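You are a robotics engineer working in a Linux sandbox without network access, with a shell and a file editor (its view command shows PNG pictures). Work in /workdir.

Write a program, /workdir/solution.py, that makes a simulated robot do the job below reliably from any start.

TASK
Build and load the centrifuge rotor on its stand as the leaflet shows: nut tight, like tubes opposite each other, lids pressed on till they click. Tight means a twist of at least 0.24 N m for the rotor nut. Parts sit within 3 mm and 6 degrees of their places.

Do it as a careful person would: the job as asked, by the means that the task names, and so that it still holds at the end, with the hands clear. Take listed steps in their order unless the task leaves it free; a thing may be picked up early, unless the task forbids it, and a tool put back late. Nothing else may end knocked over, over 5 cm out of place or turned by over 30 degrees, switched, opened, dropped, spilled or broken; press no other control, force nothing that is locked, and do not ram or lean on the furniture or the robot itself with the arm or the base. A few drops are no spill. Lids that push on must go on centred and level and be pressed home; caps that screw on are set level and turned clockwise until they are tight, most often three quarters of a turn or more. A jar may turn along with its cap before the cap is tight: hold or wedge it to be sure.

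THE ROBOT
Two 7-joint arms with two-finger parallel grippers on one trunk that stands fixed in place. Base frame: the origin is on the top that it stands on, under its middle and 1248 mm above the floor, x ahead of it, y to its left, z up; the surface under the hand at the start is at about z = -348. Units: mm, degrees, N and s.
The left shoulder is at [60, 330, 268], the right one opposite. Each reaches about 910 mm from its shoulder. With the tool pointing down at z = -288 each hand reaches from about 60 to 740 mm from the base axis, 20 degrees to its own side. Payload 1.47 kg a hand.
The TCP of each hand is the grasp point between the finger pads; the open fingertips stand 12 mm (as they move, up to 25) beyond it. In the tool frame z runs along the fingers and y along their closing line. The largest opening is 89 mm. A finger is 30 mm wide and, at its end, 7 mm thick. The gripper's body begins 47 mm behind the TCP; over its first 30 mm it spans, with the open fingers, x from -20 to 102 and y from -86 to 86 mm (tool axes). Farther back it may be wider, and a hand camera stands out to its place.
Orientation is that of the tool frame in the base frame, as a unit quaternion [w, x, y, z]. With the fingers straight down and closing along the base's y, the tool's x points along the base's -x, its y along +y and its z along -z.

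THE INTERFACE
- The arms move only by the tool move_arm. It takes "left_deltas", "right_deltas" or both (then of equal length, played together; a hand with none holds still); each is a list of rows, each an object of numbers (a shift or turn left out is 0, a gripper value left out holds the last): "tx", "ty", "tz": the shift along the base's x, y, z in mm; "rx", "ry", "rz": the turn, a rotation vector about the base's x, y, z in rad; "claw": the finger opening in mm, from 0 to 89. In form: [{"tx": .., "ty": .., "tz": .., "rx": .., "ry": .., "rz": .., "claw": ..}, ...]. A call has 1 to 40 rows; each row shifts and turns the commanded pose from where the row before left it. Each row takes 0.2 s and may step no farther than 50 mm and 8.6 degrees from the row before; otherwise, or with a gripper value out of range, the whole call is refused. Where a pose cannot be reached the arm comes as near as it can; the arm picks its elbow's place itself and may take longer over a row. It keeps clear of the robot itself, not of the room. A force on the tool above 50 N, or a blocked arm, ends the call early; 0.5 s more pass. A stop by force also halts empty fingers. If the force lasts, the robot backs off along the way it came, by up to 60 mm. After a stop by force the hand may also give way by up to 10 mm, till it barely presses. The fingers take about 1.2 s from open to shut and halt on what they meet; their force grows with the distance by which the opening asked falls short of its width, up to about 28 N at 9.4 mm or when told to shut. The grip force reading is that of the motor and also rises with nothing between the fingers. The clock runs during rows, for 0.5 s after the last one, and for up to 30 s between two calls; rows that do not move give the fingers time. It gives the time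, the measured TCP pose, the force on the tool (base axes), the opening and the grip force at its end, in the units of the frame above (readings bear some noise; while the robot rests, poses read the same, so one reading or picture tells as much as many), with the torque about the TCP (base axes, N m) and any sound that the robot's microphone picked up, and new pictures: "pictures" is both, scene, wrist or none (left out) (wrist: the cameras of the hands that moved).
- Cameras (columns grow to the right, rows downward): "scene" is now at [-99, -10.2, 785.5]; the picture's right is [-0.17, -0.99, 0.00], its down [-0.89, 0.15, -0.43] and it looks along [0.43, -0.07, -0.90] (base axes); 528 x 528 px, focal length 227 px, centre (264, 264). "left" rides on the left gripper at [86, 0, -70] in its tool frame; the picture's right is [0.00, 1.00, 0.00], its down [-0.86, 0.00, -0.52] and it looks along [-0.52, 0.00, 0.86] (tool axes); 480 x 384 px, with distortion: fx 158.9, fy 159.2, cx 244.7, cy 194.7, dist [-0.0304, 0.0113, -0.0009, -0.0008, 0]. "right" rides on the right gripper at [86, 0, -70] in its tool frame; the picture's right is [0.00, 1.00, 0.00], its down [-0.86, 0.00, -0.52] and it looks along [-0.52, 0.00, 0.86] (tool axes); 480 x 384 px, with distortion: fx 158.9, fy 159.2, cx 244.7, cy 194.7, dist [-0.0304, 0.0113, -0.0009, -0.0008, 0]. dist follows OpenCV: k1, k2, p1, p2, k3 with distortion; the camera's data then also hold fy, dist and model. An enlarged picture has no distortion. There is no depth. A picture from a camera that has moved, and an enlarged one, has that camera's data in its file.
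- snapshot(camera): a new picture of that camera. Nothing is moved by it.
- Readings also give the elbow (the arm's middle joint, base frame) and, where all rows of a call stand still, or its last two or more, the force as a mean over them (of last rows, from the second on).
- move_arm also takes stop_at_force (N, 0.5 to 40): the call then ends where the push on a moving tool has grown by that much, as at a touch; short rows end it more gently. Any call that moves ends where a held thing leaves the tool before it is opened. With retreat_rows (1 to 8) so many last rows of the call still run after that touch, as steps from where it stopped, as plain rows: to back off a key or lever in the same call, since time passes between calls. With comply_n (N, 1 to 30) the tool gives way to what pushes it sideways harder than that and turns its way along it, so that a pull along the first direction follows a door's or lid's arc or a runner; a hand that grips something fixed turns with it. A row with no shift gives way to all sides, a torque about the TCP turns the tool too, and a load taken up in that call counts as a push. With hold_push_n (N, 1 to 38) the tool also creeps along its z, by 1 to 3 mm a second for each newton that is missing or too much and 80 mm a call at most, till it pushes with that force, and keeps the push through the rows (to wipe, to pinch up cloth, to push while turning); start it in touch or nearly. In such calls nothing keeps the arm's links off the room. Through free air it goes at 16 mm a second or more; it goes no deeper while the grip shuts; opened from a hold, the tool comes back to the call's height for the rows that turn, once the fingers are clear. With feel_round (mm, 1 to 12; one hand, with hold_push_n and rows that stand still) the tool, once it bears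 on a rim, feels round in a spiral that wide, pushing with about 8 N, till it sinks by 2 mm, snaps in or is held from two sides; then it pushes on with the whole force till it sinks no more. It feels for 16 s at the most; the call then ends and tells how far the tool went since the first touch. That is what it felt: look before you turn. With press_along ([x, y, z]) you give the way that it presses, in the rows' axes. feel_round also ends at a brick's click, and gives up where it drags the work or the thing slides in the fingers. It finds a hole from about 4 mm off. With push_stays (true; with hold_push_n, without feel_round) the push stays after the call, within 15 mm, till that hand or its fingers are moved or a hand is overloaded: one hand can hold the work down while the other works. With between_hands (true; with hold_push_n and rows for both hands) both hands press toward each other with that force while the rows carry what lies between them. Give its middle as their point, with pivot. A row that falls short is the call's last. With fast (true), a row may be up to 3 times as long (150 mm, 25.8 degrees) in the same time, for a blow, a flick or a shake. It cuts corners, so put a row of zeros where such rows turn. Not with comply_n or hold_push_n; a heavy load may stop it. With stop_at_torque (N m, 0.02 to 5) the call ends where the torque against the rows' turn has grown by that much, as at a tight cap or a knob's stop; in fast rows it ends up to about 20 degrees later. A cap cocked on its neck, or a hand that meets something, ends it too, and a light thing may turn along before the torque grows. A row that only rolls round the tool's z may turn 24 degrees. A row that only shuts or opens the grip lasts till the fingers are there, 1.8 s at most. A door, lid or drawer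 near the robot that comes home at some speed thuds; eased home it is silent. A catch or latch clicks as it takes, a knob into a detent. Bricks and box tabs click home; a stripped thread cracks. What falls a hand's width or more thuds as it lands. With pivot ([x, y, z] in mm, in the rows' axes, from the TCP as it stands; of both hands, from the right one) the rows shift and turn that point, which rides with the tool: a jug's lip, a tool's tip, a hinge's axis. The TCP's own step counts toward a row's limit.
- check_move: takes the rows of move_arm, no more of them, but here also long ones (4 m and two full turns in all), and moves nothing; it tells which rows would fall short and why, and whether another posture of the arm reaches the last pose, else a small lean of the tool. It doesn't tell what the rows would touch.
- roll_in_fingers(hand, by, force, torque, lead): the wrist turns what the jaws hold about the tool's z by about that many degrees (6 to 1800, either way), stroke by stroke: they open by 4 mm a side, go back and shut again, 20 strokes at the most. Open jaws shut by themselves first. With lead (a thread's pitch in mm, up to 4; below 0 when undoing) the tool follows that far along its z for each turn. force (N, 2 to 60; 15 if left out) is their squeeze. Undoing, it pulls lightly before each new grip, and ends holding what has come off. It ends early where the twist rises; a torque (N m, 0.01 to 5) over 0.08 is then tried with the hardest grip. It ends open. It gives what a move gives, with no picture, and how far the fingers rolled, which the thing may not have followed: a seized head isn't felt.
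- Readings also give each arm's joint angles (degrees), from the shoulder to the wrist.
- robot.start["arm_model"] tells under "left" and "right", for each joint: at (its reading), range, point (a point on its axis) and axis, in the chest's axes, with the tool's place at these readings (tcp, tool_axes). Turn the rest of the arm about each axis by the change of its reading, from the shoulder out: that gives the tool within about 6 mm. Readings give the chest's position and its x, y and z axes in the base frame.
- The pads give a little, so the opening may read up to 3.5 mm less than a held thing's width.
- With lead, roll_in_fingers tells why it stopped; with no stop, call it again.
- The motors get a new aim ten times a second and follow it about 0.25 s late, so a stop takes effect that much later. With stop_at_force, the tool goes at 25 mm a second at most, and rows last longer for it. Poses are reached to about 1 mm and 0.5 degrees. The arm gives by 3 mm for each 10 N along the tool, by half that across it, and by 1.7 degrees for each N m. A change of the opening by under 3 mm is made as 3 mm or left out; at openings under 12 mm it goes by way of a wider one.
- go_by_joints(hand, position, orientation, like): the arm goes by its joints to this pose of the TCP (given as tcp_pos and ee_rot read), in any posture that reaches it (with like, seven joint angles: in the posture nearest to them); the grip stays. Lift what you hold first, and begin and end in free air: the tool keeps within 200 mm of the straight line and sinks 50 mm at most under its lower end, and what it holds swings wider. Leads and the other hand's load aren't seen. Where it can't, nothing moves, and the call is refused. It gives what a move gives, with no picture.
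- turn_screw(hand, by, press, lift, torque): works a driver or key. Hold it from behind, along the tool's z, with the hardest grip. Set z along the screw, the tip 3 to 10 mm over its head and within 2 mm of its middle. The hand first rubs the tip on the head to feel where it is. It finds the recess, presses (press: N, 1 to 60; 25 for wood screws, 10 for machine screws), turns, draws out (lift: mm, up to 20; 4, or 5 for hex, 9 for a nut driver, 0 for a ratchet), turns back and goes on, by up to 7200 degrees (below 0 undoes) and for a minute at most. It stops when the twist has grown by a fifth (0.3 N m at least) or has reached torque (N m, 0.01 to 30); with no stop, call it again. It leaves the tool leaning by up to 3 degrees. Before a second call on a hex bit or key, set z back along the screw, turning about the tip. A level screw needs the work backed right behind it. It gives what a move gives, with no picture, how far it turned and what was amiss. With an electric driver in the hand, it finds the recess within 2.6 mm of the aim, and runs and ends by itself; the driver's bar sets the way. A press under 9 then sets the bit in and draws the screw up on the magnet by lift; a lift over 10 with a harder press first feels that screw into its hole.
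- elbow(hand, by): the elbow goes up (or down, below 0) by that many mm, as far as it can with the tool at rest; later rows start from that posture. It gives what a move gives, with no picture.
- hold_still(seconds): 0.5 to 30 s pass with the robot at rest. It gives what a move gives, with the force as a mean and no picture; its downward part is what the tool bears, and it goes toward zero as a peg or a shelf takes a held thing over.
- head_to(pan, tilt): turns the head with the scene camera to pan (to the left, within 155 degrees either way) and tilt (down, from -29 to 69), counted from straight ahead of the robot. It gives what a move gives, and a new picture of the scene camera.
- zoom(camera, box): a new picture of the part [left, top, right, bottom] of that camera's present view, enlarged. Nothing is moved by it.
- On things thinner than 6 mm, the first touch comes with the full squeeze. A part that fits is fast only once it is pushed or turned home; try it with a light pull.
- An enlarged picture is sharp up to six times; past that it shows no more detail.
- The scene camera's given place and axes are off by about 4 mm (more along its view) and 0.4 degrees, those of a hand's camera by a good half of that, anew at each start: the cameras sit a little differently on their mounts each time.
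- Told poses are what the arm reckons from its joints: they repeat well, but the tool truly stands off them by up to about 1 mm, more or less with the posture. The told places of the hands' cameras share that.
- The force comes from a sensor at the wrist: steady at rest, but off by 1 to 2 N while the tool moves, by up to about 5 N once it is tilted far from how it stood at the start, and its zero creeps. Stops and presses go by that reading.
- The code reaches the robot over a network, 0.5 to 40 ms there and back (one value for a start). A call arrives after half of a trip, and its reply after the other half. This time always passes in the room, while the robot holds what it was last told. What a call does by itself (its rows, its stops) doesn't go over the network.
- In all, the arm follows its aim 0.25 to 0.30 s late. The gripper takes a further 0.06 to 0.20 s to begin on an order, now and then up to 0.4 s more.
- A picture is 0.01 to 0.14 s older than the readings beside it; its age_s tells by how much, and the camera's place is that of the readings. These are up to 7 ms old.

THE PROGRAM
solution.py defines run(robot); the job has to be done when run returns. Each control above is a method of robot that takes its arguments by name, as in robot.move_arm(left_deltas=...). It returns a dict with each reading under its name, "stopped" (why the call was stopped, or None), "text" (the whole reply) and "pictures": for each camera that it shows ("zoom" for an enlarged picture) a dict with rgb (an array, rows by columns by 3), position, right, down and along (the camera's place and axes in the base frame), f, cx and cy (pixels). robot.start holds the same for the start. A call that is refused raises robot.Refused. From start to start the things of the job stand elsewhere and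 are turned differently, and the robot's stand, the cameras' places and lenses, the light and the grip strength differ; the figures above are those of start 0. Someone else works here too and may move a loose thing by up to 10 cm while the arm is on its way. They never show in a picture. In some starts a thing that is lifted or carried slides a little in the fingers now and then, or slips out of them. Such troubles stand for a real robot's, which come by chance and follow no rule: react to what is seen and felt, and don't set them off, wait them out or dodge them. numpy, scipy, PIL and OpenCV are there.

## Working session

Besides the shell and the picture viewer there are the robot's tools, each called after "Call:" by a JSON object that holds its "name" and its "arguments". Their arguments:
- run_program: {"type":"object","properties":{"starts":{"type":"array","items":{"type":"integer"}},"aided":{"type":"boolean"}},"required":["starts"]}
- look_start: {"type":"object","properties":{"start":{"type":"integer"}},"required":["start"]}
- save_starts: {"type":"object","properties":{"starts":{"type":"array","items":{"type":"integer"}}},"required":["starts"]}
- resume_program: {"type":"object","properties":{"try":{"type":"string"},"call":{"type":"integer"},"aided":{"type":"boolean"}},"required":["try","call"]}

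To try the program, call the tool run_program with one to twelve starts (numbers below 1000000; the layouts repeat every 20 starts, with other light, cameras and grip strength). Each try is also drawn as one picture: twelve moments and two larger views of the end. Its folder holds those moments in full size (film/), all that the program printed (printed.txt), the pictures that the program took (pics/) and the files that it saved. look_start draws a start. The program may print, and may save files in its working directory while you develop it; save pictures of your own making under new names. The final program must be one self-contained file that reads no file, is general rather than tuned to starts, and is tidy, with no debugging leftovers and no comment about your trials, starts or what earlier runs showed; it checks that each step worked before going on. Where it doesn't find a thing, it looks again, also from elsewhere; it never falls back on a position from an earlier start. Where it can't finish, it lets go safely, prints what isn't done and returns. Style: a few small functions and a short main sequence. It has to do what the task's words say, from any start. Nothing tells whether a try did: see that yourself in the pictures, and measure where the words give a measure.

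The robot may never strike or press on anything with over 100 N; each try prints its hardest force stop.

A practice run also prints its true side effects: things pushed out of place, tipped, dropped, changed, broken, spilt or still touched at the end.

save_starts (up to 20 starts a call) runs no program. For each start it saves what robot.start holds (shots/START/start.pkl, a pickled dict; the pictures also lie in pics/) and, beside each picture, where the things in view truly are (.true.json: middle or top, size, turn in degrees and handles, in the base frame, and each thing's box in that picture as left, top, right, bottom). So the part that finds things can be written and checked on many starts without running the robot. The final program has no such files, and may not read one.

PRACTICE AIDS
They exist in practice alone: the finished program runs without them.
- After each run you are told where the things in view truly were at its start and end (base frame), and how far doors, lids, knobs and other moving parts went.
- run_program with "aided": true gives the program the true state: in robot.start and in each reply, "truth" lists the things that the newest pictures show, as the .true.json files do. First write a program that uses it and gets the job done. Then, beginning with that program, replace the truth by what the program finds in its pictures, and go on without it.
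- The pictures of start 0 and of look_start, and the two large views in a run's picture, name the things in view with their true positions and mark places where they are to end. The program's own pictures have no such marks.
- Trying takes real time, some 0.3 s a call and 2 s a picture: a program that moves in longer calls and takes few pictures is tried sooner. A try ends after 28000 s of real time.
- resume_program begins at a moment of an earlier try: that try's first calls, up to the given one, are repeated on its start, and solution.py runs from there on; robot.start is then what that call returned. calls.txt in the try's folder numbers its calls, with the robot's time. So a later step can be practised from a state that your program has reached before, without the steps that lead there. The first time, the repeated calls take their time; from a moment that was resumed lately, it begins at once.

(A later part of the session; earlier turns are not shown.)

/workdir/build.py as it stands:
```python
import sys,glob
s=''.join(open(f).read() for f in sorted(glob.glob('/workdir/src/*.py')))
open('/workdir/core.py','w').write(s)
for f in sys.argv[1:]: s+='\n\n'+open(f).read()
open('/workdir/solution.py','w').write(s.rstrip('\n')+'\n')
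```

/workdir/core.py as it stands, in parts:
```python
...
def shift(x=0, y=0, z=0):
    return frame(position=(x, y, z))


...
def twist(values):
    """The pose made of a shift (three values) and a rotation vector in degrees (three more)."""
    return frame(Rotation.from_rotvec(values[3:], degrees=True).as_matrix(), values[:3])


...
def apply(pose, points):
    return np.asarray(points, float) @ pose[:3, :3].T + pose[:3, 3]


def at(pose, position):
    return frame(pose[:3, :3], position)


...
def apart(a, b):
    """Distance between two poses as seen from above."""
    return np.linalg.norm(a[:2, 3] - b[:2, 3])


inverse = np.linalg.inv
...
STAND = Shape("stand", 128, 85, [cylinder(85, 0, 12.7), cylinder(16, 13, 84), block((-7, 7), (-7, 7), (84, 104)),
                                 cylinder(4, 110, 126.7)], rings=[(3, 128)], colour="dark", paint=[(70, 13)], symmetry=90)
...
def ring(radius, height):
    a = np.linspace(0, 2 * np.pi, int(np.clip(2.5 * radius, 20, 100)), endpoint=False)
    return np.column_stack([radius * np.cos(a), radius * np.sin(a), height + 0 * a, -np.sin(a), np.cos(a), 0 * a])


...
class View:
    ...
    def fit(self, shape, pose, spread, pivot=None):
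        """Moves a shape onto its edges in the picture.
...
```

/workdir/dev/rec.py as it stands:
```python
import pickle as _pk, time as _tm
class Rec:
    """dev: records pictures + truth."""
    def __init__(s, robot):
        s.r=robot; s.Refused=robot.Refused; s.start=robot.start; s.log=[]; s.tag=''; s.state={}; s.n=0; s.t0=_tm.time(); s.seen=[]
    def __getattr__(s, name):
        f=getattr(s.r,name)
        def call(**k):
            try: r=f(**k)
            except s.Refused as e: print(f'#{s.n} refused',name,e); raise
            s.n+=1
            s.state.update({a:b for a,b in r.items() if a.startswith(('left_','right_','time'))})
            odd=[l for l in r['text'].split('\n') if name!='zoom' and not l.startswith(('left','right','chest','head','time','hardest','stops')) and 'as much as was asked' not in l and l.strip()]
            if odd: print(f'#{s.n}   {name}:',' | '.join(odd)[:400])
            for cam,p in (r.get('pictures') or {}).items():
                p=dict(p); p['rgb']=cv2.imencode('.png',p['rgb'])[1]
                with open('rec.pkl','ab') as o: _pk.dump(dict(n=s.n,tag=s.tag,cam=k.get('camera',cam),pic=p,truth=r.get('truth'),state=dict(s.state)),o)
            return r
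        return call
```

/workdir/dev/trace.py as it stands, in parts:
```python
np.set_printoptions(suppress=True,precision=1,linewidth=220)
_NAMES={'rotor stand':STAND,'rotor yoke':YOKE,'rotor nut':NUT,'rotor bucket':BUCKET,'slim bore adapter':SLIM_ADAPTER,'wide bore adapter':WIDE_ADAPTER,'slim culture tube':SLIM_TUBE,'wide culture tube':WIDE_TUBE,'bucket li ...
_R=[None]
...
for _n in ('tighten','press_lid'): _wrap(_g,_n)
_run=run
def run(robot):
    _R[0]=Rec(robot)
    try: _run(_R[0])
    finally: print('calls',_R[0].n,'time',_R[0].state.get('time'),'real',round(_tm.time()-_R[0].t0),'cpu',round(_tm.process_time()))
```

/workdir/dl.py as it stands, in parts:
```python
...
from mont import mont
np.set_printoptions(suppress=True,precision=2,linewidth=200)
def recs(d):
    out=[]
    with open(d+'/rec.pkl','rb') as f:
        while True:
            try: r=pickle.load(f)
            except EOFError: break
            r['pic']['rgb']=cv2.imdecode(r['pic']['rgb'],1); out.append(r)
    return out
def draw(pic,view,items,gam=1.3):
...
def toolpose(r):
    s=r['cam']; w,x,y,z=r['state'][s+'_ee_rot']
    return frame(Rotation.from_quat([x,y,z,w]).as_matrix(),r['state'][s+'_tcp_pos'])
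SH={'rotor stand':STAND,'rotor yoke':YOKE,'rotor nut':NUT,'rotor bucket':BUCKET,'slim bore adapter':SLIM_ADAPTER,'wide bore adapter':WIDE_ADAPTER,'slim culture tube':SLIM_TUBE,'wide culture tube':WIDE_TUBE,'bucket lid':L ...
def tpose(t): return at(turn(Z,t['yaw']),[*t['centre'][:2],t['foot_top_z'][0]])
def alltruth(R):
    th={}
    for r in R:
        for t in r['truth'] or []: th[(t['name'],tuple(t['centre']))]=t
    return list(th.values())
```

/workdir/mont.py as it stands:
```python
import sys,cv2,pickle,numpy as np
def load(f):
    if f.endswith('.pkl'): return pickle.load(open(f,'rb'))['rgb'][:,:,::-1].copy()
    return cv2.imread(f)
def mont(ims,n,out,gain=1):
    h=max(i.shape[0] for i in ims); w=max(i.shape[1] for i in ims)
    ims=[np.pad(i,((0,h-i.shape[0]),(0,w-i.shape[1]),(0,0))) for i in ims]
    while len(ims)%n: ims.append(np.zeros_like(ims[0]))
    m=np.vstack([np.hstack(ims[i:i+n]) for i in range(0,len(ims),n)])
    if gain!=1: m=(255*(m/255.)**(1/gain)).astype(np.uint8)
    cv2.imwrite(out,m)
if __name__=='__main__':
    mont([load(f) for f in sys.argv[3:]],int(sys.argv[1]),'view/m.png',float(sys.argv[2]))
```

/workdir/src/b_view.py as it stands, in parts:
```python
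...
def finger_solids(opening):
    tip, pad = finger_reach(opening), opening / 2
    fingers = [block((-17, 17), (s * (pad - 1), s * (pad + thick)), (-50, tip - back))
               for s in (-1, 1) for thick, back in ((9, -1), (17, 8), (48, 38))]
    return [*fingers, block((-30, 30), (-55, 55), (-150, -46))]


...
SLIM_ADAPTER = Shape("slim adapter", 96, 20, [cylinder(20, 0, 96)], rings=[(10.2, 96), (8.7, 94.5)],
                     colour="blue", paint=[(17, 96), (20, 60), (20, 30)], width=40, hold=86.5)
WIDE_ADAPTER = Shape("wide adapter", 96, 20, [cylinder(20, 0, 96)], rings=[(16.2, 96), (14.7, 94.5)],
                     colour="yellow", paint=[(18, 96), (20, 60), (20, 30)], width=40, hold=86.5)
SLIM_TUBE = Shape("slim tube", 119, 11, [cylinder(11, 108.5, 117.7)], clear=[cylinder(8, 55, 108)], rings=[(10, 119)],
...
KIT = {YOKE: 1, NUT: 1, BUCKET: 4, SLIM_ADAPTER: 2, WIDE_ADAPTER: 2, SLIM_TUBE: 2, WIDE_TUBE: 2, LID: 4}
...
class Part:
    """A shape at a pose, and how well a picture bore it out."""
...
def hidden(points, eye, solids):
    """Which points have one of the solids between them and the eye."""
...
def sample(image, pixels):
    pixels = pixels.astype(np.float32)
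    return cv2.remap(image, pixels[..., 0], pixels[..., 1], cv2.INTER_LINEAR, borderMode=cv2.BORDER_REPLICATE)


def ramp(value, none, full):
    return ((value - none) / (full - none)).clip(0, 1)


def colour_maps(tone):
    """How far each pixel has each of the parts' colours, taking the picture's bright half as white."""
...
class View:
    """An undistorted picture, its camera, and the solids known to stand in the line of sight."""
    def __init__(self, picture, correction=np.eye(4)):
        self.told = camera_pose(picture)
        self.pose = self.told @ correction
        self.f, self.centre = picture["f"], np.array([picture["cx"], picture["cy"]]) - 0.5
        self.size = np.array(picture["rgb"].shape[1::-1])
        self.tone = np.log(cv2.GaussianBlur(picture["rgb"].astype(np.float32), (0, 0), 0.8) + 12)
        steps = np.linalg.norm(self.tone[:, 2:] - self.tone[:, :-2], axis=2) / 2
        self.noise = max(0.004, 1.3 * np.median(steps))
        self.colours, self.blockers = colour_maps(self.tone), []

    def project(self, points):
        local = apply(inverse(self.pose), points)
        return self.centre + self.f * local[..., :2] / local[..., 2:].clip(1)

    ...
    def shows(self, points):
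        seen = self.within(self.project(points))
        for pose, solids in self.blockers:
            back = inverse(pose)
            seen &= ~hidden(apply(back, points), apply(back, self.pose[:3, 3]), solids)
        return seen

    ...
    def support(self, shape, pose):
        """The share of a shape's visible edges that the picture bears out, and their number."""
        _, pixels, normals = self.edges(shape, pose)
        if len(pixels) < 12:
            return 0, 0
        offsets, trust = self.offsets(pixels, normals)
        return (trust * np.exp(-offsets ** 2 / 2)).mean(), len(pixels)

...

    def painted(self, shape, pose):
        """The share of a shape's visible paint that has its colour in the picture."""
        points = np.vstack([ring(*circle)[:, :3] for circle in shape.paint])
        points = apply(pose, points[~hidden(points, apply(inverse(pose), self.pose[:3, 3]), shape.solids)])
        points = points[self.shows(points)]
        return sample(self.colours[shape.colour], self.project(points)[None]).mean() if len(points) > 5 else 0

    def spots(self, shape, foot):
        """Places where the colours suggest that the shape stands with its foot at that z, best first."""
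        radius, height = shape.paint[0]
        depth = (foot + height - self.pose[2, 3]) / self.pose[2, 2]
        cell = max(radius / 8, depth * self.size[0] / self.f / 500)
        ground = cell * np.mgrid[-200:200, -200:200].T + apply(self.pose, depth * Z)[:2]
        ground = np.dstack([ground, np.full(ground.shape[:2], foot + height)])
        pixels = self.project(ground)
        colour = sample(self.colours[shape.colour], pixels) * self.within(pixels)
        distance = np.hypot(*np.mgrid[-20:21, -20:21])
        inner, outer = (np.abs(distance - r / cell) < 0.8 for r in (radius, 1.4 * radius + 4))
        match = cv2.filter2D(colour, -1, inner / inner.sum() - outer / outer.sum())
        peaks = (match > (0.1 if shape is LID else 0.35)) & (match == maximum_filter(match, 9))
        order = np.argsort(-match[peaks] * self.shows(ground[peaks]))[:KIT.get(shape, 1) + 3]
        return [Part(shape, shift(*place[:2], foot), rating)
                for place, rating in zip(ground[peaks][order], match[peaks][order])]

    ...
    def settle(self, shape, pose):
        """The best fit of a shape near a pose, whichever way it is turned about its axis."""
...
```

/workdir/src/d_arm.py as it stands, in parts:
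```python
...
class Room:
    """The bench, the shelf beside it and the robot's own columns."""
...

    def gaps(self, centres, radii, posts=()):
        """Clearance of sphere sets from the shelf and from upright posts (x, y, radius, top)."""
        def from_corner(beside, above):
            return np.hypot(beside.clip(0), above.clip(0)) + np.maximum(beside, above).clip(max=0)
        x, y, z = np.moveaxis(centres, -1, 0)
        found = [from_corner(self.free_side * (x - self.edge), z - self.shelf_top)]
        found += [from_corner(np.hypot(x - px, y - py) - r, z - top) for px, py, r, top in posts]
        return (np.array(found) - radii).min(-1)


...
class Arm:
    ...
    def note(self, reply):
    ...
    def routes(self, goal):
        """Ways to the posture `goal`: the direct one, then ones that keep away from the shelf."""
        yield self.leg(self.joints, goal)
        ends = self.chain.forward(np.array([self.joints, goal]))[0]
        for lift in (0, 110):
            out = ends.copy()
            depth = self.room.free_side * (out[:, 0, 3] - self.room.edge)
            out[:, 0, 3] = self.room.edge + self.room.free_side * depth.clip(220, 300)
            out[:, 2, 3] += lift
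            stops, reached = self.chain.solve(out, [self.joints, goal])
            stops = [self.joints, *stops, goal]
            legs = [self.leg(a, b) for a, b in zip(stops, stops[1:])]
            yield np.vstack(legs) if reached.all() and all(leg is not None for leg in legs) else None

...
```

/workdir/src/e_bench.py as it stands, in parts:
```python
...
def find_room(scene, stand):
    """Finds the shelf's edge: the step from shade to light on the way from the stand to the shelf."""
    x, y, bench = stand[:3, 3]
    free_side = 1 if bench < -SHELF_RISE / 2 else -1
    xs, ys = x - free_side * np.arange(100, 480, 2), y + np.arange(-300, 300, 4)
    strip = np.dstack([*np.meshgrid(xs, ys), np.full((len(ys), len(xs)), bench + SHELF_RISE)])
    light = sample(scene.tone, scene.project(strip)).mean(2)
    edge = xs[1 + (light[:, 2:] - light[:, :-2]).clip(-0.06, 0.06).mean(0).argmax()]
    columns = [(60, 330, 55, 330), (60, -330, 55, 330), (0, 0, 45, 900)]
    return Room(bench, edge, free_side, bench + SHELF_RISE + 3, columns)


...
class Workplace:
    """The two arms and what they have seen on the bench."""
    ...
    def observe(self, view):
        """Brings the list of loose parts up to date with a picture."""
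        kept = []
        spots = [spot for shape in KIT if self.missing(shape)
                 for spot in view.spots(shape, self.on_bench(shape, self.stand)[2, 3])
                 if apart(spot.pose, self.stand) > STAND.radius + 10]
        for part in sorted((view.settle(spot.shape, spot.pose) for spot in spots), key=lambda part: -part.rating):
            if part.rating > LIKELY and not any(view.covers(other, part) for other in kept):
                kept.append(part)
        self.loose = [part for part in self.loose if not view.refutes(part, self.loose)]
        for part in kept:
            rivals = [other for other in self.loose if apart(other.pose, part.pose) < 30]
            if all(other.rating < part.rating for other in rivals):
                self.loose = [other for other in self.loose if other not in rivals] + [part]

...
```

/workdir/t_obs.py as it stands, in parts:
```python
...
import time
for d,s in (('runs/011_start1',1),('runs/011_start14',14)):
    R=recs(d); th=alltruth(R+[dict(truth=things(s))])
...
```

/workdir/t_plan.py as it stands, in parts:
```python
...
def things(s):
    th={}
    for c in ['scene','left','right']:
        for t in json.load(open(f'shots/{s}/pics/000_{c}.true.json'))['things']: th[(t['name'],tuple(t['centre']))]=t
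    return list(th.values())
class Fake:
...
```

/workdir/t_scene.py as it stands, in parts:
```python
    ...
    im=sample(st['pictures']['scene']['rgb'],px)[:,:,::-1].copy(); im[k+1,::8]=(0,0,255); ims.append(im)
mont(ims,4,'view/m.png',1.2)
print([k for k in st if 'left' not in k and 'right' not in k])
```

Call:
{"name": "run_program", "arguments": {"starts": [0,14], "aided": true}}

```text
start 0: the program crashed; ended at 163 s after 115 calls; force stops 0; side effects: sr yoke is still touched; picture: runs/012_start0/film.png
truly, at the start (base frame, mm): rotor stand middle [415.0, -56.0, -284.0], turned 84.0 degrees; rotor yoke middle [387.0, -281.0, -334.0], turned 97.0 degrees; rotor bucket middle [459.0, -458.0, -304.0], turned -177.0 degrees; wide bore adapter middle [453.0, 238.0, -300.0], turned -165.0 degrees; wide culture tube middle [256.0, 280.0, -290.0], turned -38.0 degrees; rotor bucket middle [340.0, -445.0, -304.0], turned 60.0 degrees; slim bore adapter middle [351.0, 75.0, -300.0], turned 170.0 degrees; slim culture tube middle [376.0, 355.0, -283.0], turned 90.0 degrees; rotor bucket middle [588.0, -275.0, -304.0], turned 78.0 degrees; wide bore adapter middle [376.0, 146.0, -300.0], turned -7.0 degrees; wide culture tube middle [567.0, 405.0, -290.0], turned 161.0 degrees; rotor bucket middle [241.0, -471.0, -304.0], turned -164.0 degrees; slim bore adapter middle [364.0, 282.0, -300.0], turned -20.0 degrees; slim culture tube middle [264.0, 355.0, -283.0], turned 90.0 degrees; rotor nut middle [621.0, -382.0, -338.0], turned -141.0 degrees; bucket lid middle [566.0, 48.0, -321.0], turned -149.0 degrees
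truly, at the end (base frame, mm): rotor stand middle [415.0, -56.0, -284.0], turned 84.0 degrees; rotor yoke middle [410.0, -88.0, -155.0], turned 176.0 degrees; rotor bucket middle [459.0, -458.0, -304.0], turned -177.0 degrees; wide bore adapter middle [453.0, 238.0, -300.0], turned -165.0 degrees; wide culture tube middle [256.0, 280.0, -290.0], turned -38.0 degrees; rotor bucket middle [340.0, -445.0, -304.0], turned 60.0 degrees; slim bore adapter middle [351.0, 75.0, -300.0], turned 170.0 degrees; slim culture tube middle [376.0, 355.0, -283.0], turned 90.0 degrees; rotor bucket middle [588.0, -275.0, -304.0], turned 78.0 degrees; wide bore adapter middle [376.0, 146.0, -300.0], turned -7.0 degrees; wide culture tube middle [567.0, 405.0, -290.0], turned 161.0 degrees; rotor bucket middle [241.0, -471.0, -304.0], turned -164.0 degrees; slim bore adapter middle [364.0, 282.0, -300.0], turned -20.0 degrees; slim culture tube middle [264.0, 355.0, -283.0], turned 90.0 degrees; rotor nut middle [621.0, -382.0, -338.0], turned -141.0 degrees; bucket lid middle [566.0, 48.0, -321.0], turned -149.0 degrees
<bucket [ 456.3 -458.1 -347.9    0.     0.     2.7] r0.79>
   <bucket [ 585.8 -274.5 -348.4    0.     0.    78.1] r0.65>
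   <bucket [ 238.8 -472.1 -348.     0.     0.    16.9] r0.71>
   <bucket [ 338.  -445.9 -347.9    0.     0.    62. ] r0.64>
   <bucket [ 390.  -167.4 -347.5    0.     0.    57.2] r0.37> extra
   <bucket [ 124.1  384.7 -347.7    0.     0.   112.2] r0.32> extra
   <lid [ 563.4   48.8 -348.1    0.     0.     0. ] r0.56>
   <lid [ 475.2  432.2 -347.8    0.     0.     0. ] r0.55>
   <lid [ 566.8  141.1 -347.8    0.     0.     0. ] r0.53>
   <lid [ 585.4  273.7 -348.1    0.     0.     0. ] r0.49>
   <nut [ 618.5 -382.3 -347.9    0.     0.     0. ] r0.73>
   <slim adapter [ 365.5  282.  -348.     0.     0.     0. ] r0.56>
   <slim tube [ 348.6   71.7 -342.8    0.     0.     0. ] r0.40> extra
   <slim tube [ 375.2  355.6 -342.8    0.     0.     0. ] r0.70>
   <slim tube [ 262.7  355.8 -342.8    0.     0.     0. ] r0.67>
   <slim tube [ 348.7  178.1 -342.7    0.     0.     0. ] r0.31> extra
   <wide adapter [ 453.4  240.1 -348.     0.     0.     0. ] r0.48>
   <wide adapter [ 375.2  146.5 -347.9    0.     0.     0. ] r0.53>
   <wide tube [ 567.3  405.3 -348.1    0.     0.     0. ] r0.78>
   <wide tube [ 254.6  280.5 -348.     0.     0.     0. ] r0.60>
   <yoke [ 384.8 -281.  -348.7    0.     0.     6.9] r0.78>
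#111 fetch ( [yoke]) -> right <yoke [ -0.2   0.   20.1 180.    0.6   0. ] r0.00> w72.0 q[  9.  66.   0. 132.   1. -19.   1.]
calls 115 time 163.4 real 203 cpu 32
Traceback (most recent call last):
  File "solution.py", line 1131, in run
    try: _run(_R[0])
         ~~~~^^^^^^^
  File "solution.py", line 1070, in run
    complete(place, step)
    ~~~~~~~~^^^^^^^^^^^^^
  File "solution.py", line 1055, in complete
    return mount(place, fetch(place, step), step)
  File "solution.py", line 1036, in mount
    goal = hover(place, arm, step)
  File "solution.py", line 988, in hover
    look_at_held(arm)
    ~~~~~~~~~~~~^^^^^
  File "solution.py", line 1114, in w
    try: out=fn(*a,**k)
             ~~^^^^^^^^
  File "solution.py", line 963, in look_at_held
    part = fits[fits[1].rating > 1.15 * fits[0].rating]
           ~~~~^^^^^^^^^^^^^^^^^^^^^^^^^^^^^^^^^^^^^^^^
TypeError: list indices must be integers or slices, not numpy.bool

start 14: the program crashed; ended at 154 s after 114 calls; force stops 0; side effects: sr yoke is still touched; picture: runs/012_start14/film.png
truly, at the start (base frame, mm): rotor stand middle [387.0, 43.0, -284.0], turned 89.0 degrees; rotor yoke middle [393.0, -160.0, -334.0], turned 90.0 degrees; rotor bucket middle [238.0, -436.0, -304.0], turned -61.0 degrees; wide bore adapter middle [519.0, 31.0, -300.0], turned -56.0 degrees; wide culture tube middle [257.0, 545.0, -290.0], turned 157.0 degrees; rotor bucket middle [526.0, -340.0, -304.0], turned 30.0 degrees; slim bore adapter middle [447.0, 312.0, -300.0], turned -96.0 degrees; slim culture tube middle [376.0, 455.0, -283.0], turned 90.0 degrees; rotor bucket middle [628.0, -213.0, -304.0], turned -58.0 degrees; wide bore adapter middle [261.0, 313.0, -300.0], turned -73.0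 degrees; wide culture tube middle [636.0, 257.0, -290.0], turned 164.0 degrees; rotor bucket middle [338.0, -333.0, -304.0], turned 17.0 degrees; slim bore adapter middle [189.0, 333.0, -300.0], turned 36.0 degrees; slim culture tube middle [264.0, 455.0, -283.0], turned 90.0 degrees; rotor nut middle [539.0, -105.0, -338.0], turned -119.0 degrees; bucket lid middle [539.0, 122.0, -321.0], turned 137.0 degrees
truly, at the end (base frame, mm): rotor stand middle [387.0, 43.0, -284.0], turned 89.0 degrees; rotor yoke middle [353.0, 45.0, -155.0], turned 89.0 degrees; rotor bucket middle [238.0, -436.0, -304.0], turned -61.0 degrees; wide bore adapter middle [519.0, 31.0, -300.0], turned -56.0 degrees; wide culture tube middle [257.0, 545.0, -290.0], turned 157.0 degrees; rotor bucket middle [526.0, -340.0, -304.0], turned 30.0 degrees; slim bore adapter middle [447.0, 312.0, -300.0], turned -96.0 degrees; slim culture tube middle [376.0, 455.0, -283.0], turned 90.0 degrees; rotor bucket middle [628.0, -213.0, -304.0], turned -58.0 degrees; wide bore adapter middle [261.0, 313.0, -300.0], turned -73.0 degrees; wide culture tube middle [636.0, 257.0, -290.0], turned 164.0 degrees; rotor bucket middle [338.0, -333.0, -304.0], turned 17.0 degrees; slim bore adapter middle [189.0, 333.0, -300.0], turned 36.0 degrees; slim culture tube middle [264.0, 455.0, -283.0], turned 90.0 degrees; rotor nut middle [539.0, -105.0, -338.0], turned -119.0 degrees; bucket lid middle [539.0, 122.0, -321.0], turned 137.0 degrees
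.9 -435.  -348.7    0.     0.   119.3] r0.70>
   <bucket [ 336.6 -332.8 -349.     0.     0.    16.2] r0.51>
   <bucket [ 129.3  211.1 -348.6    0.     0.   177.4] r0.33> extra
   <lid [ 408.   188.4 -348.8    0.     0.     0. ] r0.52>
   <lid [   0.1 -102.  -348.7    0.     0.     0. ] r0.46>
   <lid [ 555.3  500.8 -348.9    0.     0.     0. ] r0.46>
   <lid [ 543.3  118.3 -348.7    0.     0.     0. ] r0.95>
   <lid [ 362.6  303.7 -348.8    0.     0.     0. ] r0.36> extra
   <nut [ 542.3 -107.7 -348.6    0.     0.     0. ] r0.76>
   <slim adapter [ 445.3  310.3 -349.2    0.     0.     0. ] r0.53>
   <slim adapter [ 187.8  333.2 -349.     0.     0.     0. ] r0.43>
   <slim tube [ 376.5  455.3 -343.9    0.     0.     0. ] r0.77>
   <slim tube [ 264.4  453.8 -343.8    0.     0.     0. ] r0.55>
   <slim tube [ 222.   362.7 -343.7    0.     0.     0. ] r0.30> extra
   <slim tube [ 253.2  378.6 -343.8    0.     0.     0. ] r0.25> extra
   <wide adapter [ 519.6   31.9 -349.     0.     0.     0. ] r0.44>
   <wide adapter [ 261.3  310.2 -349.1    0.     0.     0. ] r0.49>
   <wide tube [ 636.3  258.3 -349.2    0.     0.     0. ] r0.64>
   <wide tube [ 257.4  543.6 -348.9    0.     0.     0. ] r0.55>
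   <yoke [ 392.3 -159.6 -350.1    0.     0.    90. ] r0.72>
   <yoke [  22.   482.2 -348.9    0.     0.    67.2] r0.35> extra
#110 fetch ( [yoke]) -> right <yoke [  -0.8    0.1   19.9 -127.4  127.1    0.1] r0.00> w72.0 q[ 27.  66.   4. 125.  20. -11.   9.]
calls 114 time 153.7 real 194 cpu 29
Traceback (most recent call last):
  File "solution.py", line 1131, in run
    try: _run(_R[0])
         ~~~~^^^^^^^
  File "solution.py", line 1070, in run
    complete(place, step)
    ~~~~~~~~^^^^^^^^^^^^^
  File "solution.py", line 1055, in complete
    return mount(place, fetch(place, step), step)
  File "solution.py", line 1036, in mount
    goal = hover(place, arm, step)
  File "solution.py", line 988, in hover
    look_at_held(arm)
    ~~~~~~~~~~~~^^^^^
  File "solution.py", line 1114, in w
    try: out=fn(*a,**k)
             ~~^^^^^^^^
  File "solution.py", line 963, in look_at_held
    part = fits[fits[1].rating > 1.15 * fits[0].rating]
           ~~~~^^^^^^^^^^^^^^^^^^^^^^^^^^^^^^^^^^^^^^^^
TypeError: list indices must be integers or slices, not numpy.bool
```

```bash
cd /workdir && sed -i 's/part = fits\[fits\[1\].rating > 1.15 \* fits\[0\].rating\]/part = fits[1] if fits[1].rating > 1.15 * fits[0].rating else fits[0]/' src/f_job.py && python3 build.py dev/rec.py dev/trace.py && head -12 runs/012_start0/printed.txt && cat >> dl.py <<'EOF'
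import re
def corrections(d):
    out={}
    if glob.glob(d+'/*_cal.npy'): return {s:twist(np.load(f'{d}/{s}_cal.npy')[:6]) for s in ('left','right')}
    for m in re.finditer(r'calibrate \((\w+) .*corr \[(.*?)\]',open(d+'/printed.txt').read()): out[m[1]]=twist(np.array(m[2].split(),float))
    return out
def mkview(r,C):
    v=View(r['pic'],C.get(r['cam'],np.eye(4))); v.blockers=[(toolpose(r),finger_solids(r['state'][r['cam']+'_width']))]; return v
EOF
cat > t_det2.py <<'EOF'
from dl import *
from t_plan import things
ims=[]
for d,s in (('runs/012_start0',0),('runs/011_start1',1)):
    R=recs(d); th=alltruth(R[:3]); C=corrections(d)
    for r in R:
        if r['tag']!='survey': continue
        v=mkview(r,C)
        for t in th:
            sh=SH[t['name']]
            if 'adapter' in sh.name and v.shows(apply(tpose(t),[[0,0,96]]))[0]:
                p=v.settle(sh,tpose(t)); sp=[np.round(apart(x.pose,p.pose)) for x in v.spots(sh,p.pose[2,3])]
                im=draw(r['pic'],v,[(sh,p.pose)]); c=v.project(apply(p.pose,[0,0,60])).astype(int); h=50
                col=(255*v.colours[sh.colour]).astype(np.uint8)[...,None].repeat(3,2)
                for I in (im,col): ims.append(cv2.resize(np.pad(I,((200,200),(200,200),(0,0)))[c[1]+200-h:c[1]+200+h,c[0]+200-h:c[0]+200+h],(200,200),interpolation=cv2.INTER_NEAREST))
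                print(len(ims)//2,sh.name,t['centre'],'sup %.2f paint %.2f'%(v.support(sh,p.pose)[0],v.painted(sh,p.pose)),sp)
mont(ims,8,'view/m.png')
EOF
python3 t_det2.py
```

```text
#1 find_stand () -> ([ 418.7  -56.1 -358.2   -0.     0.    -0. ] ) 
#31 calibrate (left [ 418.7  -56.1 -358.2   -0.     0.    -0. ]) -> None corr [ 0.5 -0.8  3.9 -0.  -0.1  0.4] stand [ 414.4  -56.6 -348.4   -0.     0.    84.3] edge 136.7
#61 calibrate (right [ 414.4  -56.6 -348.4   -0.     0.    84.3]) -> None corr [-1.2 -0.6  2.2  0.2 -0.  -0.2] stand [ 412.8  -55.5 -347.8   -0.     0.    84.8] edge 132.4
#97 survey () -> None 
   <bucket [ 456.3 -458.1 -347.9    0.     0.     2.7] r0.79>
   <bucket [ 585.8 -274.5 -348.4    0.     0.    78.1] r0.65>
   <bucket [ 238.8 -472.1 -348.     0.     0.    16.9] r0.71>
   <bucket [ 338.  -445.9 -347.9    0.     0.    62. ] r0.64>
   <bucket [ 390.  -167.4 -347.5    0.     0.    57.2] r0.37> extra
   <bucket [ 124.1  384.7 -347.7    0.     0.   112.2] r0.32> extra
   <lid [ 563.4   48.8 -348.1    0.     0.     0. ] r0.56>
   <lid [ 475.2  432.2 -347.8    0.     0.     0. ] r0.55>
1 wide adapter [453.0, 238.0, -300.0] sup 0.58 paint 0.83 [np.float64(3.0), np.float64(120.0), np.float64(100.0), np.float64(37.0)]
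2 wide adapter [376.0, 146.0, -300.0] sup 0.61 paint 0.76 [np.float64(121.0), np.float64(4.0), np.float64(45.0), np.float64(132.0)]
3 slim adapter [364.0, 282.0, -300.0] sup 0.74 paint 0.77 [np.float64(11.0), np.float64(53.0), np.float64(179.0)]
4 wide adapter [453.0, 238.0, -300.0] sup 0.46 paint 0.80 [np.float64(122.0), np.float64(4.0), np.float64(210.0)]
5 slim adapter [351.0, 75.0, -300.0] sup 0.66 paint 0.53 [np.float64(0.0), np.float64(205.0), np.float64(179.0), np.float64(313.0), np.float64(316.0)]
6 wide adapter [376.0, 146.0, -300.0] sup 0.63 paint 0.86 [np.float64(2.0), np.float64(117.0), np.float64(189.0)]
7 slim adapter [364.0, 282.0, -300.0] sup 0.70 paint 0.83 [np.float64(208.0), np.float64(3.0), np.float64(29.0), np.float64(140.0), np.float64(145.0)]
8 wide adapter [453.0, 238.0, -300.0] sup 0.56 paint 0.76 [np.float64(4.0), np.float64(208.0), np.float64(103.0), np.float64(204.0), np.float64(87.0)]
9 slim adapter [364.0, 282.0, -300.0] sup 0.69 paint 0.76 [np.float64(3.0)]
10 slim adapter [122.0, -228.0, 48.0] sup 0.56 paint 0.79 [np.float64(3.0), np.float64(27.0), np.float64(244.0), np.float64(262.0)]
11 wide adapter [365.0, -329.0, 48.0] sup 0.49 paint 0.90 [np.float64(4.0), np.float64(173.0), np.float64(214.0), np.float64(153.0), np.float64(157.0)]
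12 wide adapter [237.0, -336.0, 48.0] sup 0.49 paint 0.82 [np.float64(4.0), np.float64(127.0), np.float64(152.0), np.float64(31.0), np.float64(120.0)]
13 wide adapter [365.0, -329.0, 48.0] sup 0.54 paint 0.73 [np.float64(129.0), np.float64(5.0), np.float64(218.0), np.float64(132.0), np.float64(40.0)]
14 wide adapter [237.0, -336.0, 48.0] sup 0.54 paint 0.81 [np.float64(130.0), np.float64(2.0)]
15 slim adapter [122.0, -228.0, 48.0] sup 0.53 paint 0.92 [np.float64(337.0), np.float64(5.0), np.float64(42.0)]
16 wide adapter [365.0, -329.0, 48.0] sup 0.56 paint 0.56 [np.float64(1.0), np.float64(128.0)]
17 slim adapter [457.0, -285.0, 48.0] sup 0.51 paint 0.77 [np.float64(4.0), np.float64(336.0), np.float64(299.0)]
```

View /workdir/view/m.png

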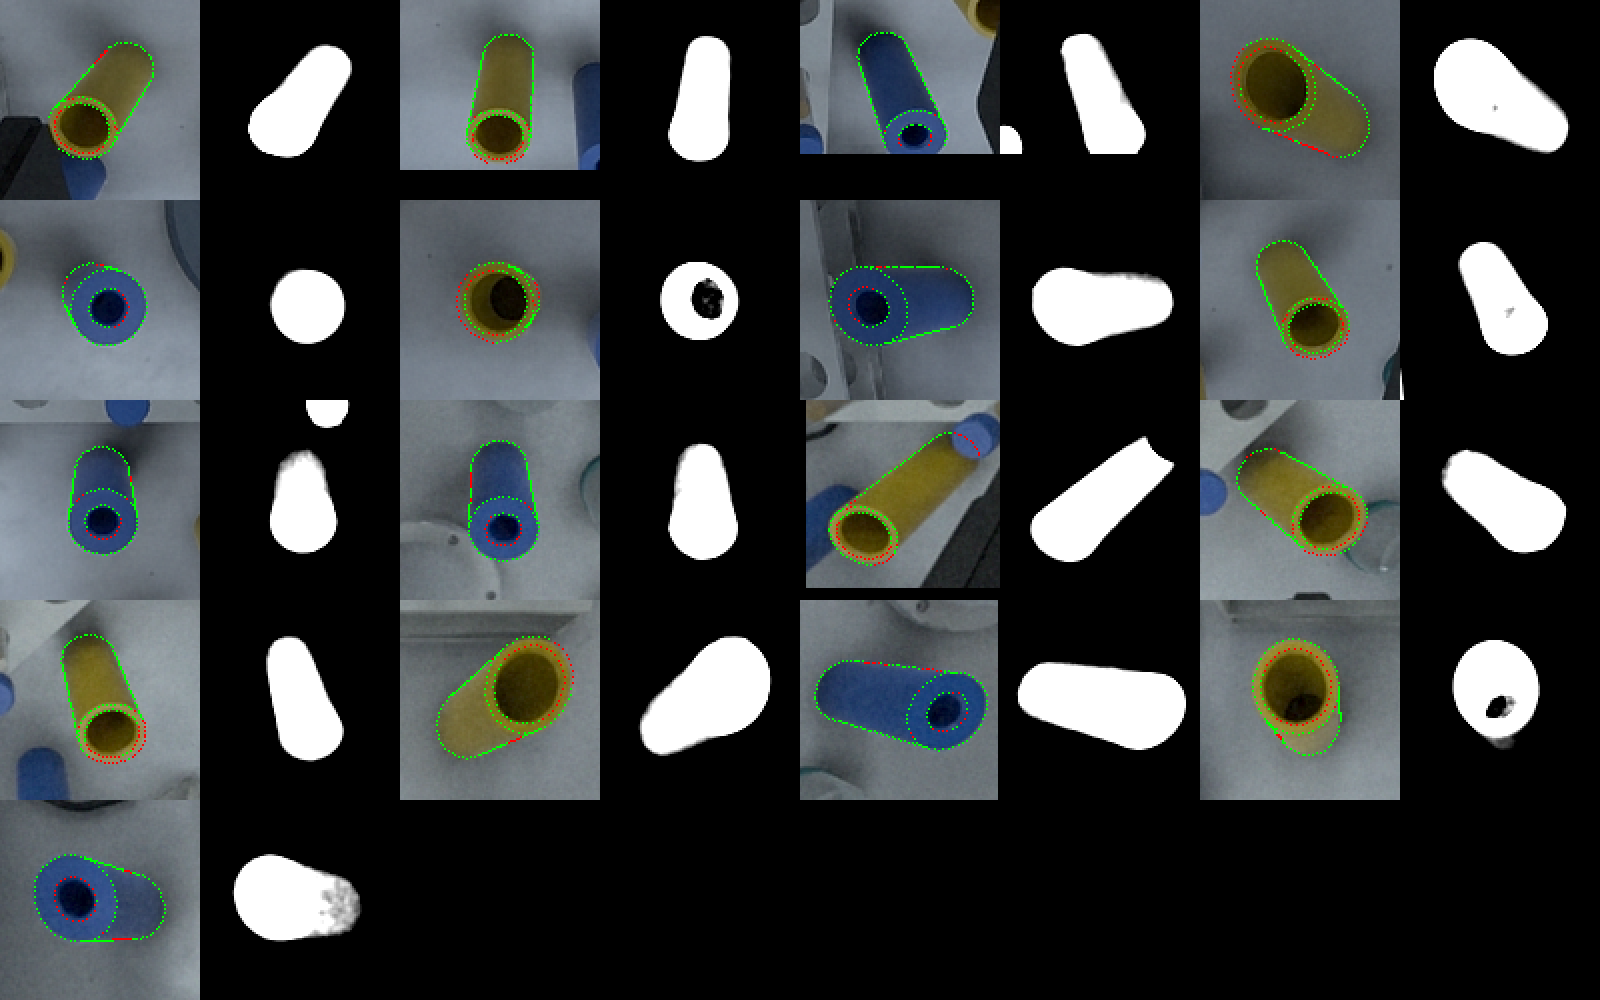

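```bash
cd /workdir && cat > t_edge.py <<'EOF'
from dl import *
import core,sys
def variant(v,pic,mode):
    rgb=cv2.GaussianBlur(pic['rgb'].astype(np.float32),(0,0),0.8)
    if mode=='log': t=np.log(rgb+12)
    elif mode=='sqrt': t=2*np.sqrt((rgb+5)/110)
    elif mode=='lin': t=rgb/110
    elif mode=='norm': t=rgb/(cv2.GaussianBlur(rgb.mean(2),(0,0),7)[...,None]+12)
    v.tone=t; steps=np.linalg.norm(t[:,2:]-t[:,:-2],axis=2)/2; v.noise=max(.004,1.3*np.median(steps))
data=[]
for d in ('runs/011_start1','runs/011_start14','runs/012_start0','runs/012_start14'):
    R=recs(d); th=alltruth(R[:16]); C=corrections(d)
    for r in R:
        if r['tag'] not in('survey','close'): continue
        v=mkview(r,C)
        for t in th:
            sh=SH[t['name']]
            if sh is not STAND and v.shows(apply(tpose(t),ring(sh.radius*.7,sh.height)[:,:3])).all() and v.shows(tpose(t)[None,:3,3])[0]: data.append((r,v,sh,tpose(t)))
for mode in ('log','sqrt','lin','norm'):
    out={}
    for r,v,sh,P in data:
        variant(v,r['pic'],mode)
        F=v.fit(sh,P,(4,4,.5,0,0,3*bool(sh.symmetry))); piv=at(v.pose,F[:3,3]); w=F[:3,3]-v.pose[:3,3]; 
        G=v.fit(sh,F,(3,3,6,0,0,0))
        out.setdefault((sh.name,r['tag']),[]).append((v.support(sh,F)[0],np.mean([v.support(sh,shift(*o)@F)[0] for o in ((9,3),(-4,10),(-8,-7))]),G[2,3]-P[2,3],apart(F,P)))
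    print(mode)
    for k in sorted(out): a=np.array(out[k]); print('  %-13s %-7s n%2d sup %.2f min %.2f null %.2f dz %.1f +-%.1f exy %.1f'%(*k,len(a),a[:,0].mean(),a[:,0].min(),a[:,1].mean(),a[:,2].mean(),a[:,2].std(),a[:,3].mean()))
EOF
python3 t_edge.py
```

```text
log
  bucket        close   n 6 sup 0.64 min 0.44 null 0.14 dz -1.0 +-1.0 exy 1.4
  bucket        survey  n30 sup 0.61 min 0.42 null 0.22 dz -1.3 +-0.9 exy 1.4
  lid           close   n 3 sup 0.41 min 0.37 null 0.11 dz 0.0 +-0.3 exy 1.8
  lid           survey  n12 sup 0.44 min 0.33 null 0.17 dz 0.6 +-1.9 exy 1.5
  nut           close   n 5 sup 0.81 min 0.76 null 0.11 dz -1.0 +-0.5 exy 0.8
  nut           survey  n11 sup 0.73 min 0.69 null 0.15 dz -2.4 +-1.1 exy 1.2
  slim adapter  close   n 3 sup 0.67 min 0.57 null 0.13 dz -1.5 +-0.6 exy 1.0
  slim adapter  survey  n12 sup 0.59 min 0.50 null 0.16 dz -5.4 +-1.4 exy 1.6
  slim tube     close   n 2 sup 0.55 min 0.53 null 0.08 dz -0.9 +-0.6 exy 1.1
  slim tube     survey  n 9 sup 0.64 min 0.51 null 0.12 dz -0.7 +-0.7 exy 1.2
  wide adapter  close   n 2 sup 0.67 min 0.64 null 0.17 dz -0.6 +-0.0 exy 1.0
  wide adapter  survey  n18 sup 0.54 min 0.46 null 0.19 dz -5.7 +-2.3 exy 2.0
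  wide tube     close   n 3 sup 0.66 min 0.62 null 0.08 dz -0.5 +-0.2 exy 1.6
  wide tube     survey  n11 sup 0.64 min 0.55 null 0.13 dz -4.5 +-1.8 exy 1.3
  yoke          close   n 2 sup 0.65 min 0.61 null 0.18 dz -1.7 +-0.0 exy 0.8
  yoke          survey  n 7 sup 0.71 min 0.63 null 0.29 dz -4.4 +-0.8 exy 1.4
sqrt
  bucket        close   n 6 sup 0.64 min 0.45 null 0.12 dz -0.7 +-1.0 exy 1.3
  bucket        survey  n30 sup 0.62 min 0.41 null 0.21 dz -0.7 +-0.9 exy 1.5
  lid           close   n 3 sup 0.41 min 0.37 null 0.10 dz 0.0 +-0.3 exy 1.8
  lid           survey  n12 sup 0.44 min 0.33 null 0.18 dz 0.7 +-1.9 exy 1.6
  nut           close   n 5 sup 0.82 min 0.78 null 0.10 dz -0.5 +-0.4 exy 0.8
  nut           survey  n11 sup 0.77 min 0.72 null 0.15 dz -1.8 +-1.0 exy 1.2
  slim adapter  close   n 3 sup 0.66 min 0.57 null 0.11 dz -1.2 +-0.6 exy 1.0
  slim adapter  survey  n12 sup 0.62 min 0.52 null 0.15 dz -4.5 +-1.2 exy 1.6
  slim tube     close   n 2 sup 0.55 min 0.51 null 0.07 dz -0.4 +-0.4 exy 1.1
  slim tube     survey  n 9 sup 0.65 min 0.53 null 0.12 dz -0.4 +-0.7 exy 1.2
  wide adapter  close   n 2 sup 0.68 min 0.66 null 0.14 dz -0.5 +-0.1 exy 1.0
  wide adapter  survey  n18 sup 0.60 min 0.51 null 0.18 dz -5.0 +-1.6 exy 1.7
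  wide tube     close   n 3 sup 0.66 min 0.62 null 0.07 dz -0.3 +-0.1 exy 1.5
  wide tube     survey  n11 sup 0.70 min 0.59 null 0.12 dz -3.1 +-1.1 exy 1.2
  yoke          close   n 2 sup 0.61 min 0.57 null 0.15 dz -1.4 +-0.0 exy 0.8
  yoke          survey  n 7 sup 0.70 min 0.62 null 0.27 dz -3.6 +-0.7 exy 1.4
lin
  bucket        close   n 6 sup 0.63 min 0.46 null 0.10 dz -0.5 +-0.8 exy 1.3
  bucket        survey  n30 sup 0.63 min 0.40 null 0.19 dz 0.1 +-1.0 exy 1.5
  lid           close   n 3 sup 0.40 min 0.36 null 0.10 dz 0.1 +-0.2 exy 1.8
  lid           survey  n12 sup 0.45 min 0.34 null 0.18 dz 0.6 +-1.5 exy 1.6
  nut           close   n 5 sup 0.82 min 0.77 null 0.09 dz 0.1 +-0.4 exy 0.8
  nut           survey  n11 sup 0.80 min 0.76 null 0.15 dz -0.8 +-0.8 exy 1.3
  slim adapter  close   n 3 sup 0.66 min 0.58 null 0.09 dz -0.9 +-0.6 exy 1.0
  slim adapter  survey  n12 sup 0.65 min 0.55 null 0.14 dz -3.5 +-0.9 exy 1.6
  slim tube     close   n 2 sup 0.54 min 0.50 null 0.07 dz -0.0 +-0.3 exy 1.0
  slim tube     survey  n 9 sup 0.66 min 0.55 null 0.13 dz 0.1 +-0.9 exy 1.2
  wide adapter  close   n 2 sup 0.70 min 0.69 null 0.12 dz -0.4 +-0.2 exy 1.0
  wide adapter  survey  n18 sup 0.67 min 0.60 null 0.17 dz -3.6 +-1.1 exy 1.6
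  wide tube     close   n 3 sup 0.67 min 0.63 null 0.07 dz -0.0 +-0.4 exy 1.5
  wide tube     survey  n11 sup 0.73 min 0.63 null 0.13 dz -1.2 +-0.6 exy 1.1
  yoke          close   n 2 sup 0.55 min 0.51 null 0.13 dz -1.2 +-0.1 exy 0.9
  yoke          survey  n 7 sup 0.65 min 0.58 null 0.25 dz -2.7 +-0.5 exy 1.4
norm
  bucket        close   n 6 sup 0.64 min 0.47 null 0.16 dz -1.2 +-0.7 exy 1.4
  bucket        survey  n30 sup 0.65 min 0.47 null 0.24 dz -0.4 +-1.2 exy 1.5
  lid           close   n 3 sup 0.39 min 0.35 null 0.09 dz -0.0 +-0.2 exy 1.8
  lid           survey  n12 sup 0.42 min 0.32 null 0.16 dz 0.2 +-1.6 exy 1.5
  nut           close   n 5 sup 0.87 min 0.83 null 0.16 dz -0.5 +-0.4 exy 0.8
  nut           survey  n11 sup 0.80 min 0.75 null 0.16 dz -1.6 +-0.7 exy 1.3
  slim adapter  close   n 3 sup 0.70 min 0.62 null 0.13 dz -1.0 +-0.5 exy 1.0
  slim adapter  survey  n12 sup 0.65 min 0.58 null 0.17 dz -4.0 +-1.1 exy 1.6
  slim tube     close   n 2 sup 0.56 min 0.55 null 0.09 dz -0.4 +-0.4 exy 1.0
  slim tube     survey  n 9 sup 0.65 min 0.58 null 0.13 dz -0.2 +-0.9 exy 1.1
  wide adapter  close   n 2 sup 0.73 min 0.73 null 0.15 dz -0.3 +-0.0 exy 1.0
  wide adapter  survey  n18 sup 0.66 min 0.61 null 0.19 dz -4.3 +-1.3 exy 1.6
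  wide tube     close   n 3 sup 0.65 min 0.62 null 0.07 dz -0.1 +-0.2 exy 1.5
  wide tube     survey  n11 sup 0.70 min 0.62 null 0.12 dz -1.8 +-0.6 exy 1.2
  yoke          close   n 2 sup 0.64 min 0.61 null 0.21 dz -1.5 +-0.1 exy 0.9
  yoke          survey  n 7 sup 0.71 min 0.64 null 0.27 dz -3.5 +-0.6 exy 1.4
```

```bash
cd /workdir && python3 - <<'EOF'
s=open('src/b_view.py').read()
s=s.replace('''        self.tone = np.log(cv2.GaussianBlur(picture["rgb"].astype(np.float32), (0, 0), 0.8) + 12)''','''        self.tone = cv2.GaussianBlur(picture["rgb"].astype(np.float32), (0, 0), 0.8)''')
s=s.replace("max(0.004, 1.3 * np.median(steps))","max(0.45, 1.3 * np.median(steps))")
s=s.replace("colour_maps(self.tone)","colour_maps(np.log(self.tone + 12))")
s=s.replace("paint=[(17, 96), (20, 60), (20, 30)]","paint=[(17, 96)]").replace("paint=[(18, 96), (20, 60), (20, 30)]","paint=[(18, 96)]")
a=s.index("    def painted(self"); b=s.index("    def spots(self")
s=s[:a]+'''    def painted(self, shape, pose):
        """The share of a shape's paint that has its colour in the picture; less if much is out of sight."""
        points = np.vstack([ring(*circle)[:, :3] for circle in shape.paint])
        points = apply(pose, points[~hidden(points, apply(inverse(pose), self.pose[:3, 3]), shape.solids)])
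        seen = self.shows(points)
        if not seen.any():
            return 0
        return sample(self.colours[shape.colour], self.project(points[seen])[None]).mean() * ramp(seen.mean(), 0, 0.8)

'''+s[b:]
open('src/b_view.py','w').write(s)
s=open('src/e_bench.py').read()
s=s.replace("light = sample(scene.tone, scene.project(strip)).mean(2)","light = np.log(sample(scene.tone, scene.project(strip)).mean(2) + 12)")
s=s.replace("if apart(spot.pose, self.stand) > STAND.radius + 10]","if apart(spot.pose, self.stand) > STAND.radius + 10 and self.room.depth(spot.pose) > 10]")
open('src/e_bench.py','w').write(s)
s=open('src/d_arm.py').read()
s=s.replace('''    def gaps(self''','''    def depth(self, pose):
        """How far in front of the shelf's edge a pose is."""
        return self.free_side * (pose[..., 0, 3] - self.edge)

    def gaps(self''')
s=s.replace('''            depth = self.room.free_side * (out[:, 0, 3] - self.room.edge)
            out[:, 0, 3] = self.room.edge + self.room.free_side * depth.clip(220, 300)''','''            out[:, 0, 3] = self.room.edge + self.room.free_side * self.room.depth(out).clip(220, 300)''')
open('src/d_arm.py','w').write(s)
s=open('dev/trace.py').read()
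s=s.replace("np.set_printoptions(suppress=True,precision=1","np.set_printoptions(suppress=True,precision=2")
s=s.replace('''_run=run
''','''_run=run
_steps=leaflet()
def leaflet(): return _steps[_RESUME[1]:] if _RESUME else _steps
_complete=complete
def complete(place,step):
    i=_steps.index(step)
    _pk.dump(dict(n=_R[0].n,loose=[(p.shape.name,p.pose,p.rating) for p in place.loose],seats=[s.seat for s in _steps],rack=place.rack,stand=place.stand,room=vars(place.room),
        arms=[(a.correction,a.stand,a.mount,a.lens,a.size) for a in place.arms],start={k:v for k,v in place.arms[0].robot.start.items()}),open(f'state{i}.pkl','wb'))
    print(f'== step {i} {step.shape.name} at call {_R[0].n}')
    return _complete(place,step)
try: _RESUME
except NameError: _RESUME=None
if _RESUME:
    def _init(s,robot):
        d=_pk.load(open(f'/workdir/{_RESUME[0]}/state{_RESUME[1]}.pkl','rb')); robot.start=d['start']; robot.n=d['n']
        s.arms=[Arm(robot,x) for x in ('left','right')]; now=robot.hold_still(seconds=0.5); s.room=Room(**d['room']); s.stand=d['stand']; s.rack=d['rack']
        for a,x in zip(s.arms,d['arms']): a.correction,a.stand,a.mount,a.lens,a.size=x; a.room=s.room; a.note(now)
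        names={x.name:x for x in KIT}; s.loose=[Part(names[n],p,r) for n,p,r in d['loose']]; s.built=_steps[:_RESUME[1]]
        for st,seat in zip(_steps,d['seats']): st.seat=seat
        sv=Workplace.survey; s.survey=lambda *a: sv(s,*a) if a else None; s.note_rack=lambda:None
    Workplace.__init__=_init
''')
open('dev/trace.py','w').write(s)
EOF
cat > mk.sh <<'EOF'
#!/bin/bash
# mk.sh [rundir step] : dev build, optionally resuming
cd /workdir
if [ -n "$1" ]; then echo "_RESUME=('$1',$2)" > dev/resume.py; python3 -c "import pickle;print('resume call',pickle.load(open('$1/state$2.pkl','rb'))['n'])"; else echo "" > dev/resume.py; fi
python3 build.py dev/rec.py dev/resume.py dev/trace.py $EXTRA && python3 -c "import solution"
EOF
chmod +x mk.sh; ./mk.sh; cat > t_obs.py <<'EOF'
from dl import *
from t_plan import things,Fake
import time,sys
for d in sys.argv[1:]:
    s=int(d.split('start')[1])%20
    R=recs(d); S=[r for r in R if r['tag']=='survey'][:8]; th=alltruth(S+[dict(truth=things(s))]); C=corrections(d)
    W=Workplace.__new__(Workplace); W.loose=[];W.built=[];W.stand=tpose(th[0]);W.room=find_room(View(Fake(s).start['pictures']['scene']),W.stand)
    t0=time.time()
    for r in S: W.observe(mkview(r,C))
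    print(d,'%.0fs'%(time.time()-t0))
    for sh in KIT:
        L=sorted([p for p in W.loose if p.shape is sh],key=lambda p:-p.rating)
        print('  %-13s'%sh.name,'MISSING' if len(L)<KIT[sh] else '',' '.join(('| ' if i==KIT[sh] else '')+'%.2f(e%.0f)'%(p.rating,min([apart(tpose(t),p.pose) for t in th if SH[t['name']] is sh],default=999)) for i,p in enumerate(L)))
EOF
python3 t_obs.py runs/011_start1 runs/011_start14 runs/012_start0 runs/012_start14
```

```text
runs/011_start1 20s
  yoke           0.73(e1)
  nut            0.88(e1)
  bucket         0.81(e1) 0.76(e1) 0.75(e0) 0.72(e1)
  slim adapter   0.64(e2) 0.55(e2)
  wide adapter   0.68(e2) 0.63(e1)
  slim tube      0.66(e1) 0.64(e2) | 0.27(e171)
  wide tube      0.76(e2) 0.71(e1)
  lid            0.61(e0) 0.56(e87) 0.44(e118) 0.41(e2)
runs/011_start14 20s
  yoke           0.70(e1)
  nut            0.79(e1)
  bucket         0.70(e1) 0.66(e2) 0.60(e1) 0.59(e1)
  slim adapter   0.70(e1) 0.43(e1)
  wide adapter   0.67(e1) 0.67(e1)
  slim tube      0.72(e0) 0.55(e0)
  wide tube      0.77(e1) 0.62(e0)
  lid            0.53(e145) 0.48(e379) 0.46(e0) 0.37(e254)
runs/012_start0 23s
  yoke           0.73(e2)
  nut            0.80(e2)
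  bucket         0.84(e3) 0.73(e2) 0.66(e2) 0.64(e2)
  slim adapter   0.74(e1) 0.72(e1)
  wide adapter   0.74(e1) 0.71(e1)
  slim tube      0.71(e1) 0.68(e1) | 0.32(e179)
  wide tube      0.80(e0) 0.65(e1)
  lid            0.56(e2) 0.54(e394) 0.52(e92) 0.50(e227)
runs/012_start14 20s
  yoke           0.68(e2)
  nut            0.79(e2)
  bucket         0.72(e1) 0.65(e1) 0.57(e2) 0.54(e1)
  slim adapter   0.68(e2) 0.61(e1)
  wide adapter   0.72(e2) 0.70(e3)
  slim tube      0.77(e1) 0.57(e2)
  wide tube      0.78(e1) 0.64(e1)
  lid            0.51(e147) 0.46(e379) 0.45(e1) 0.39(e253)
```

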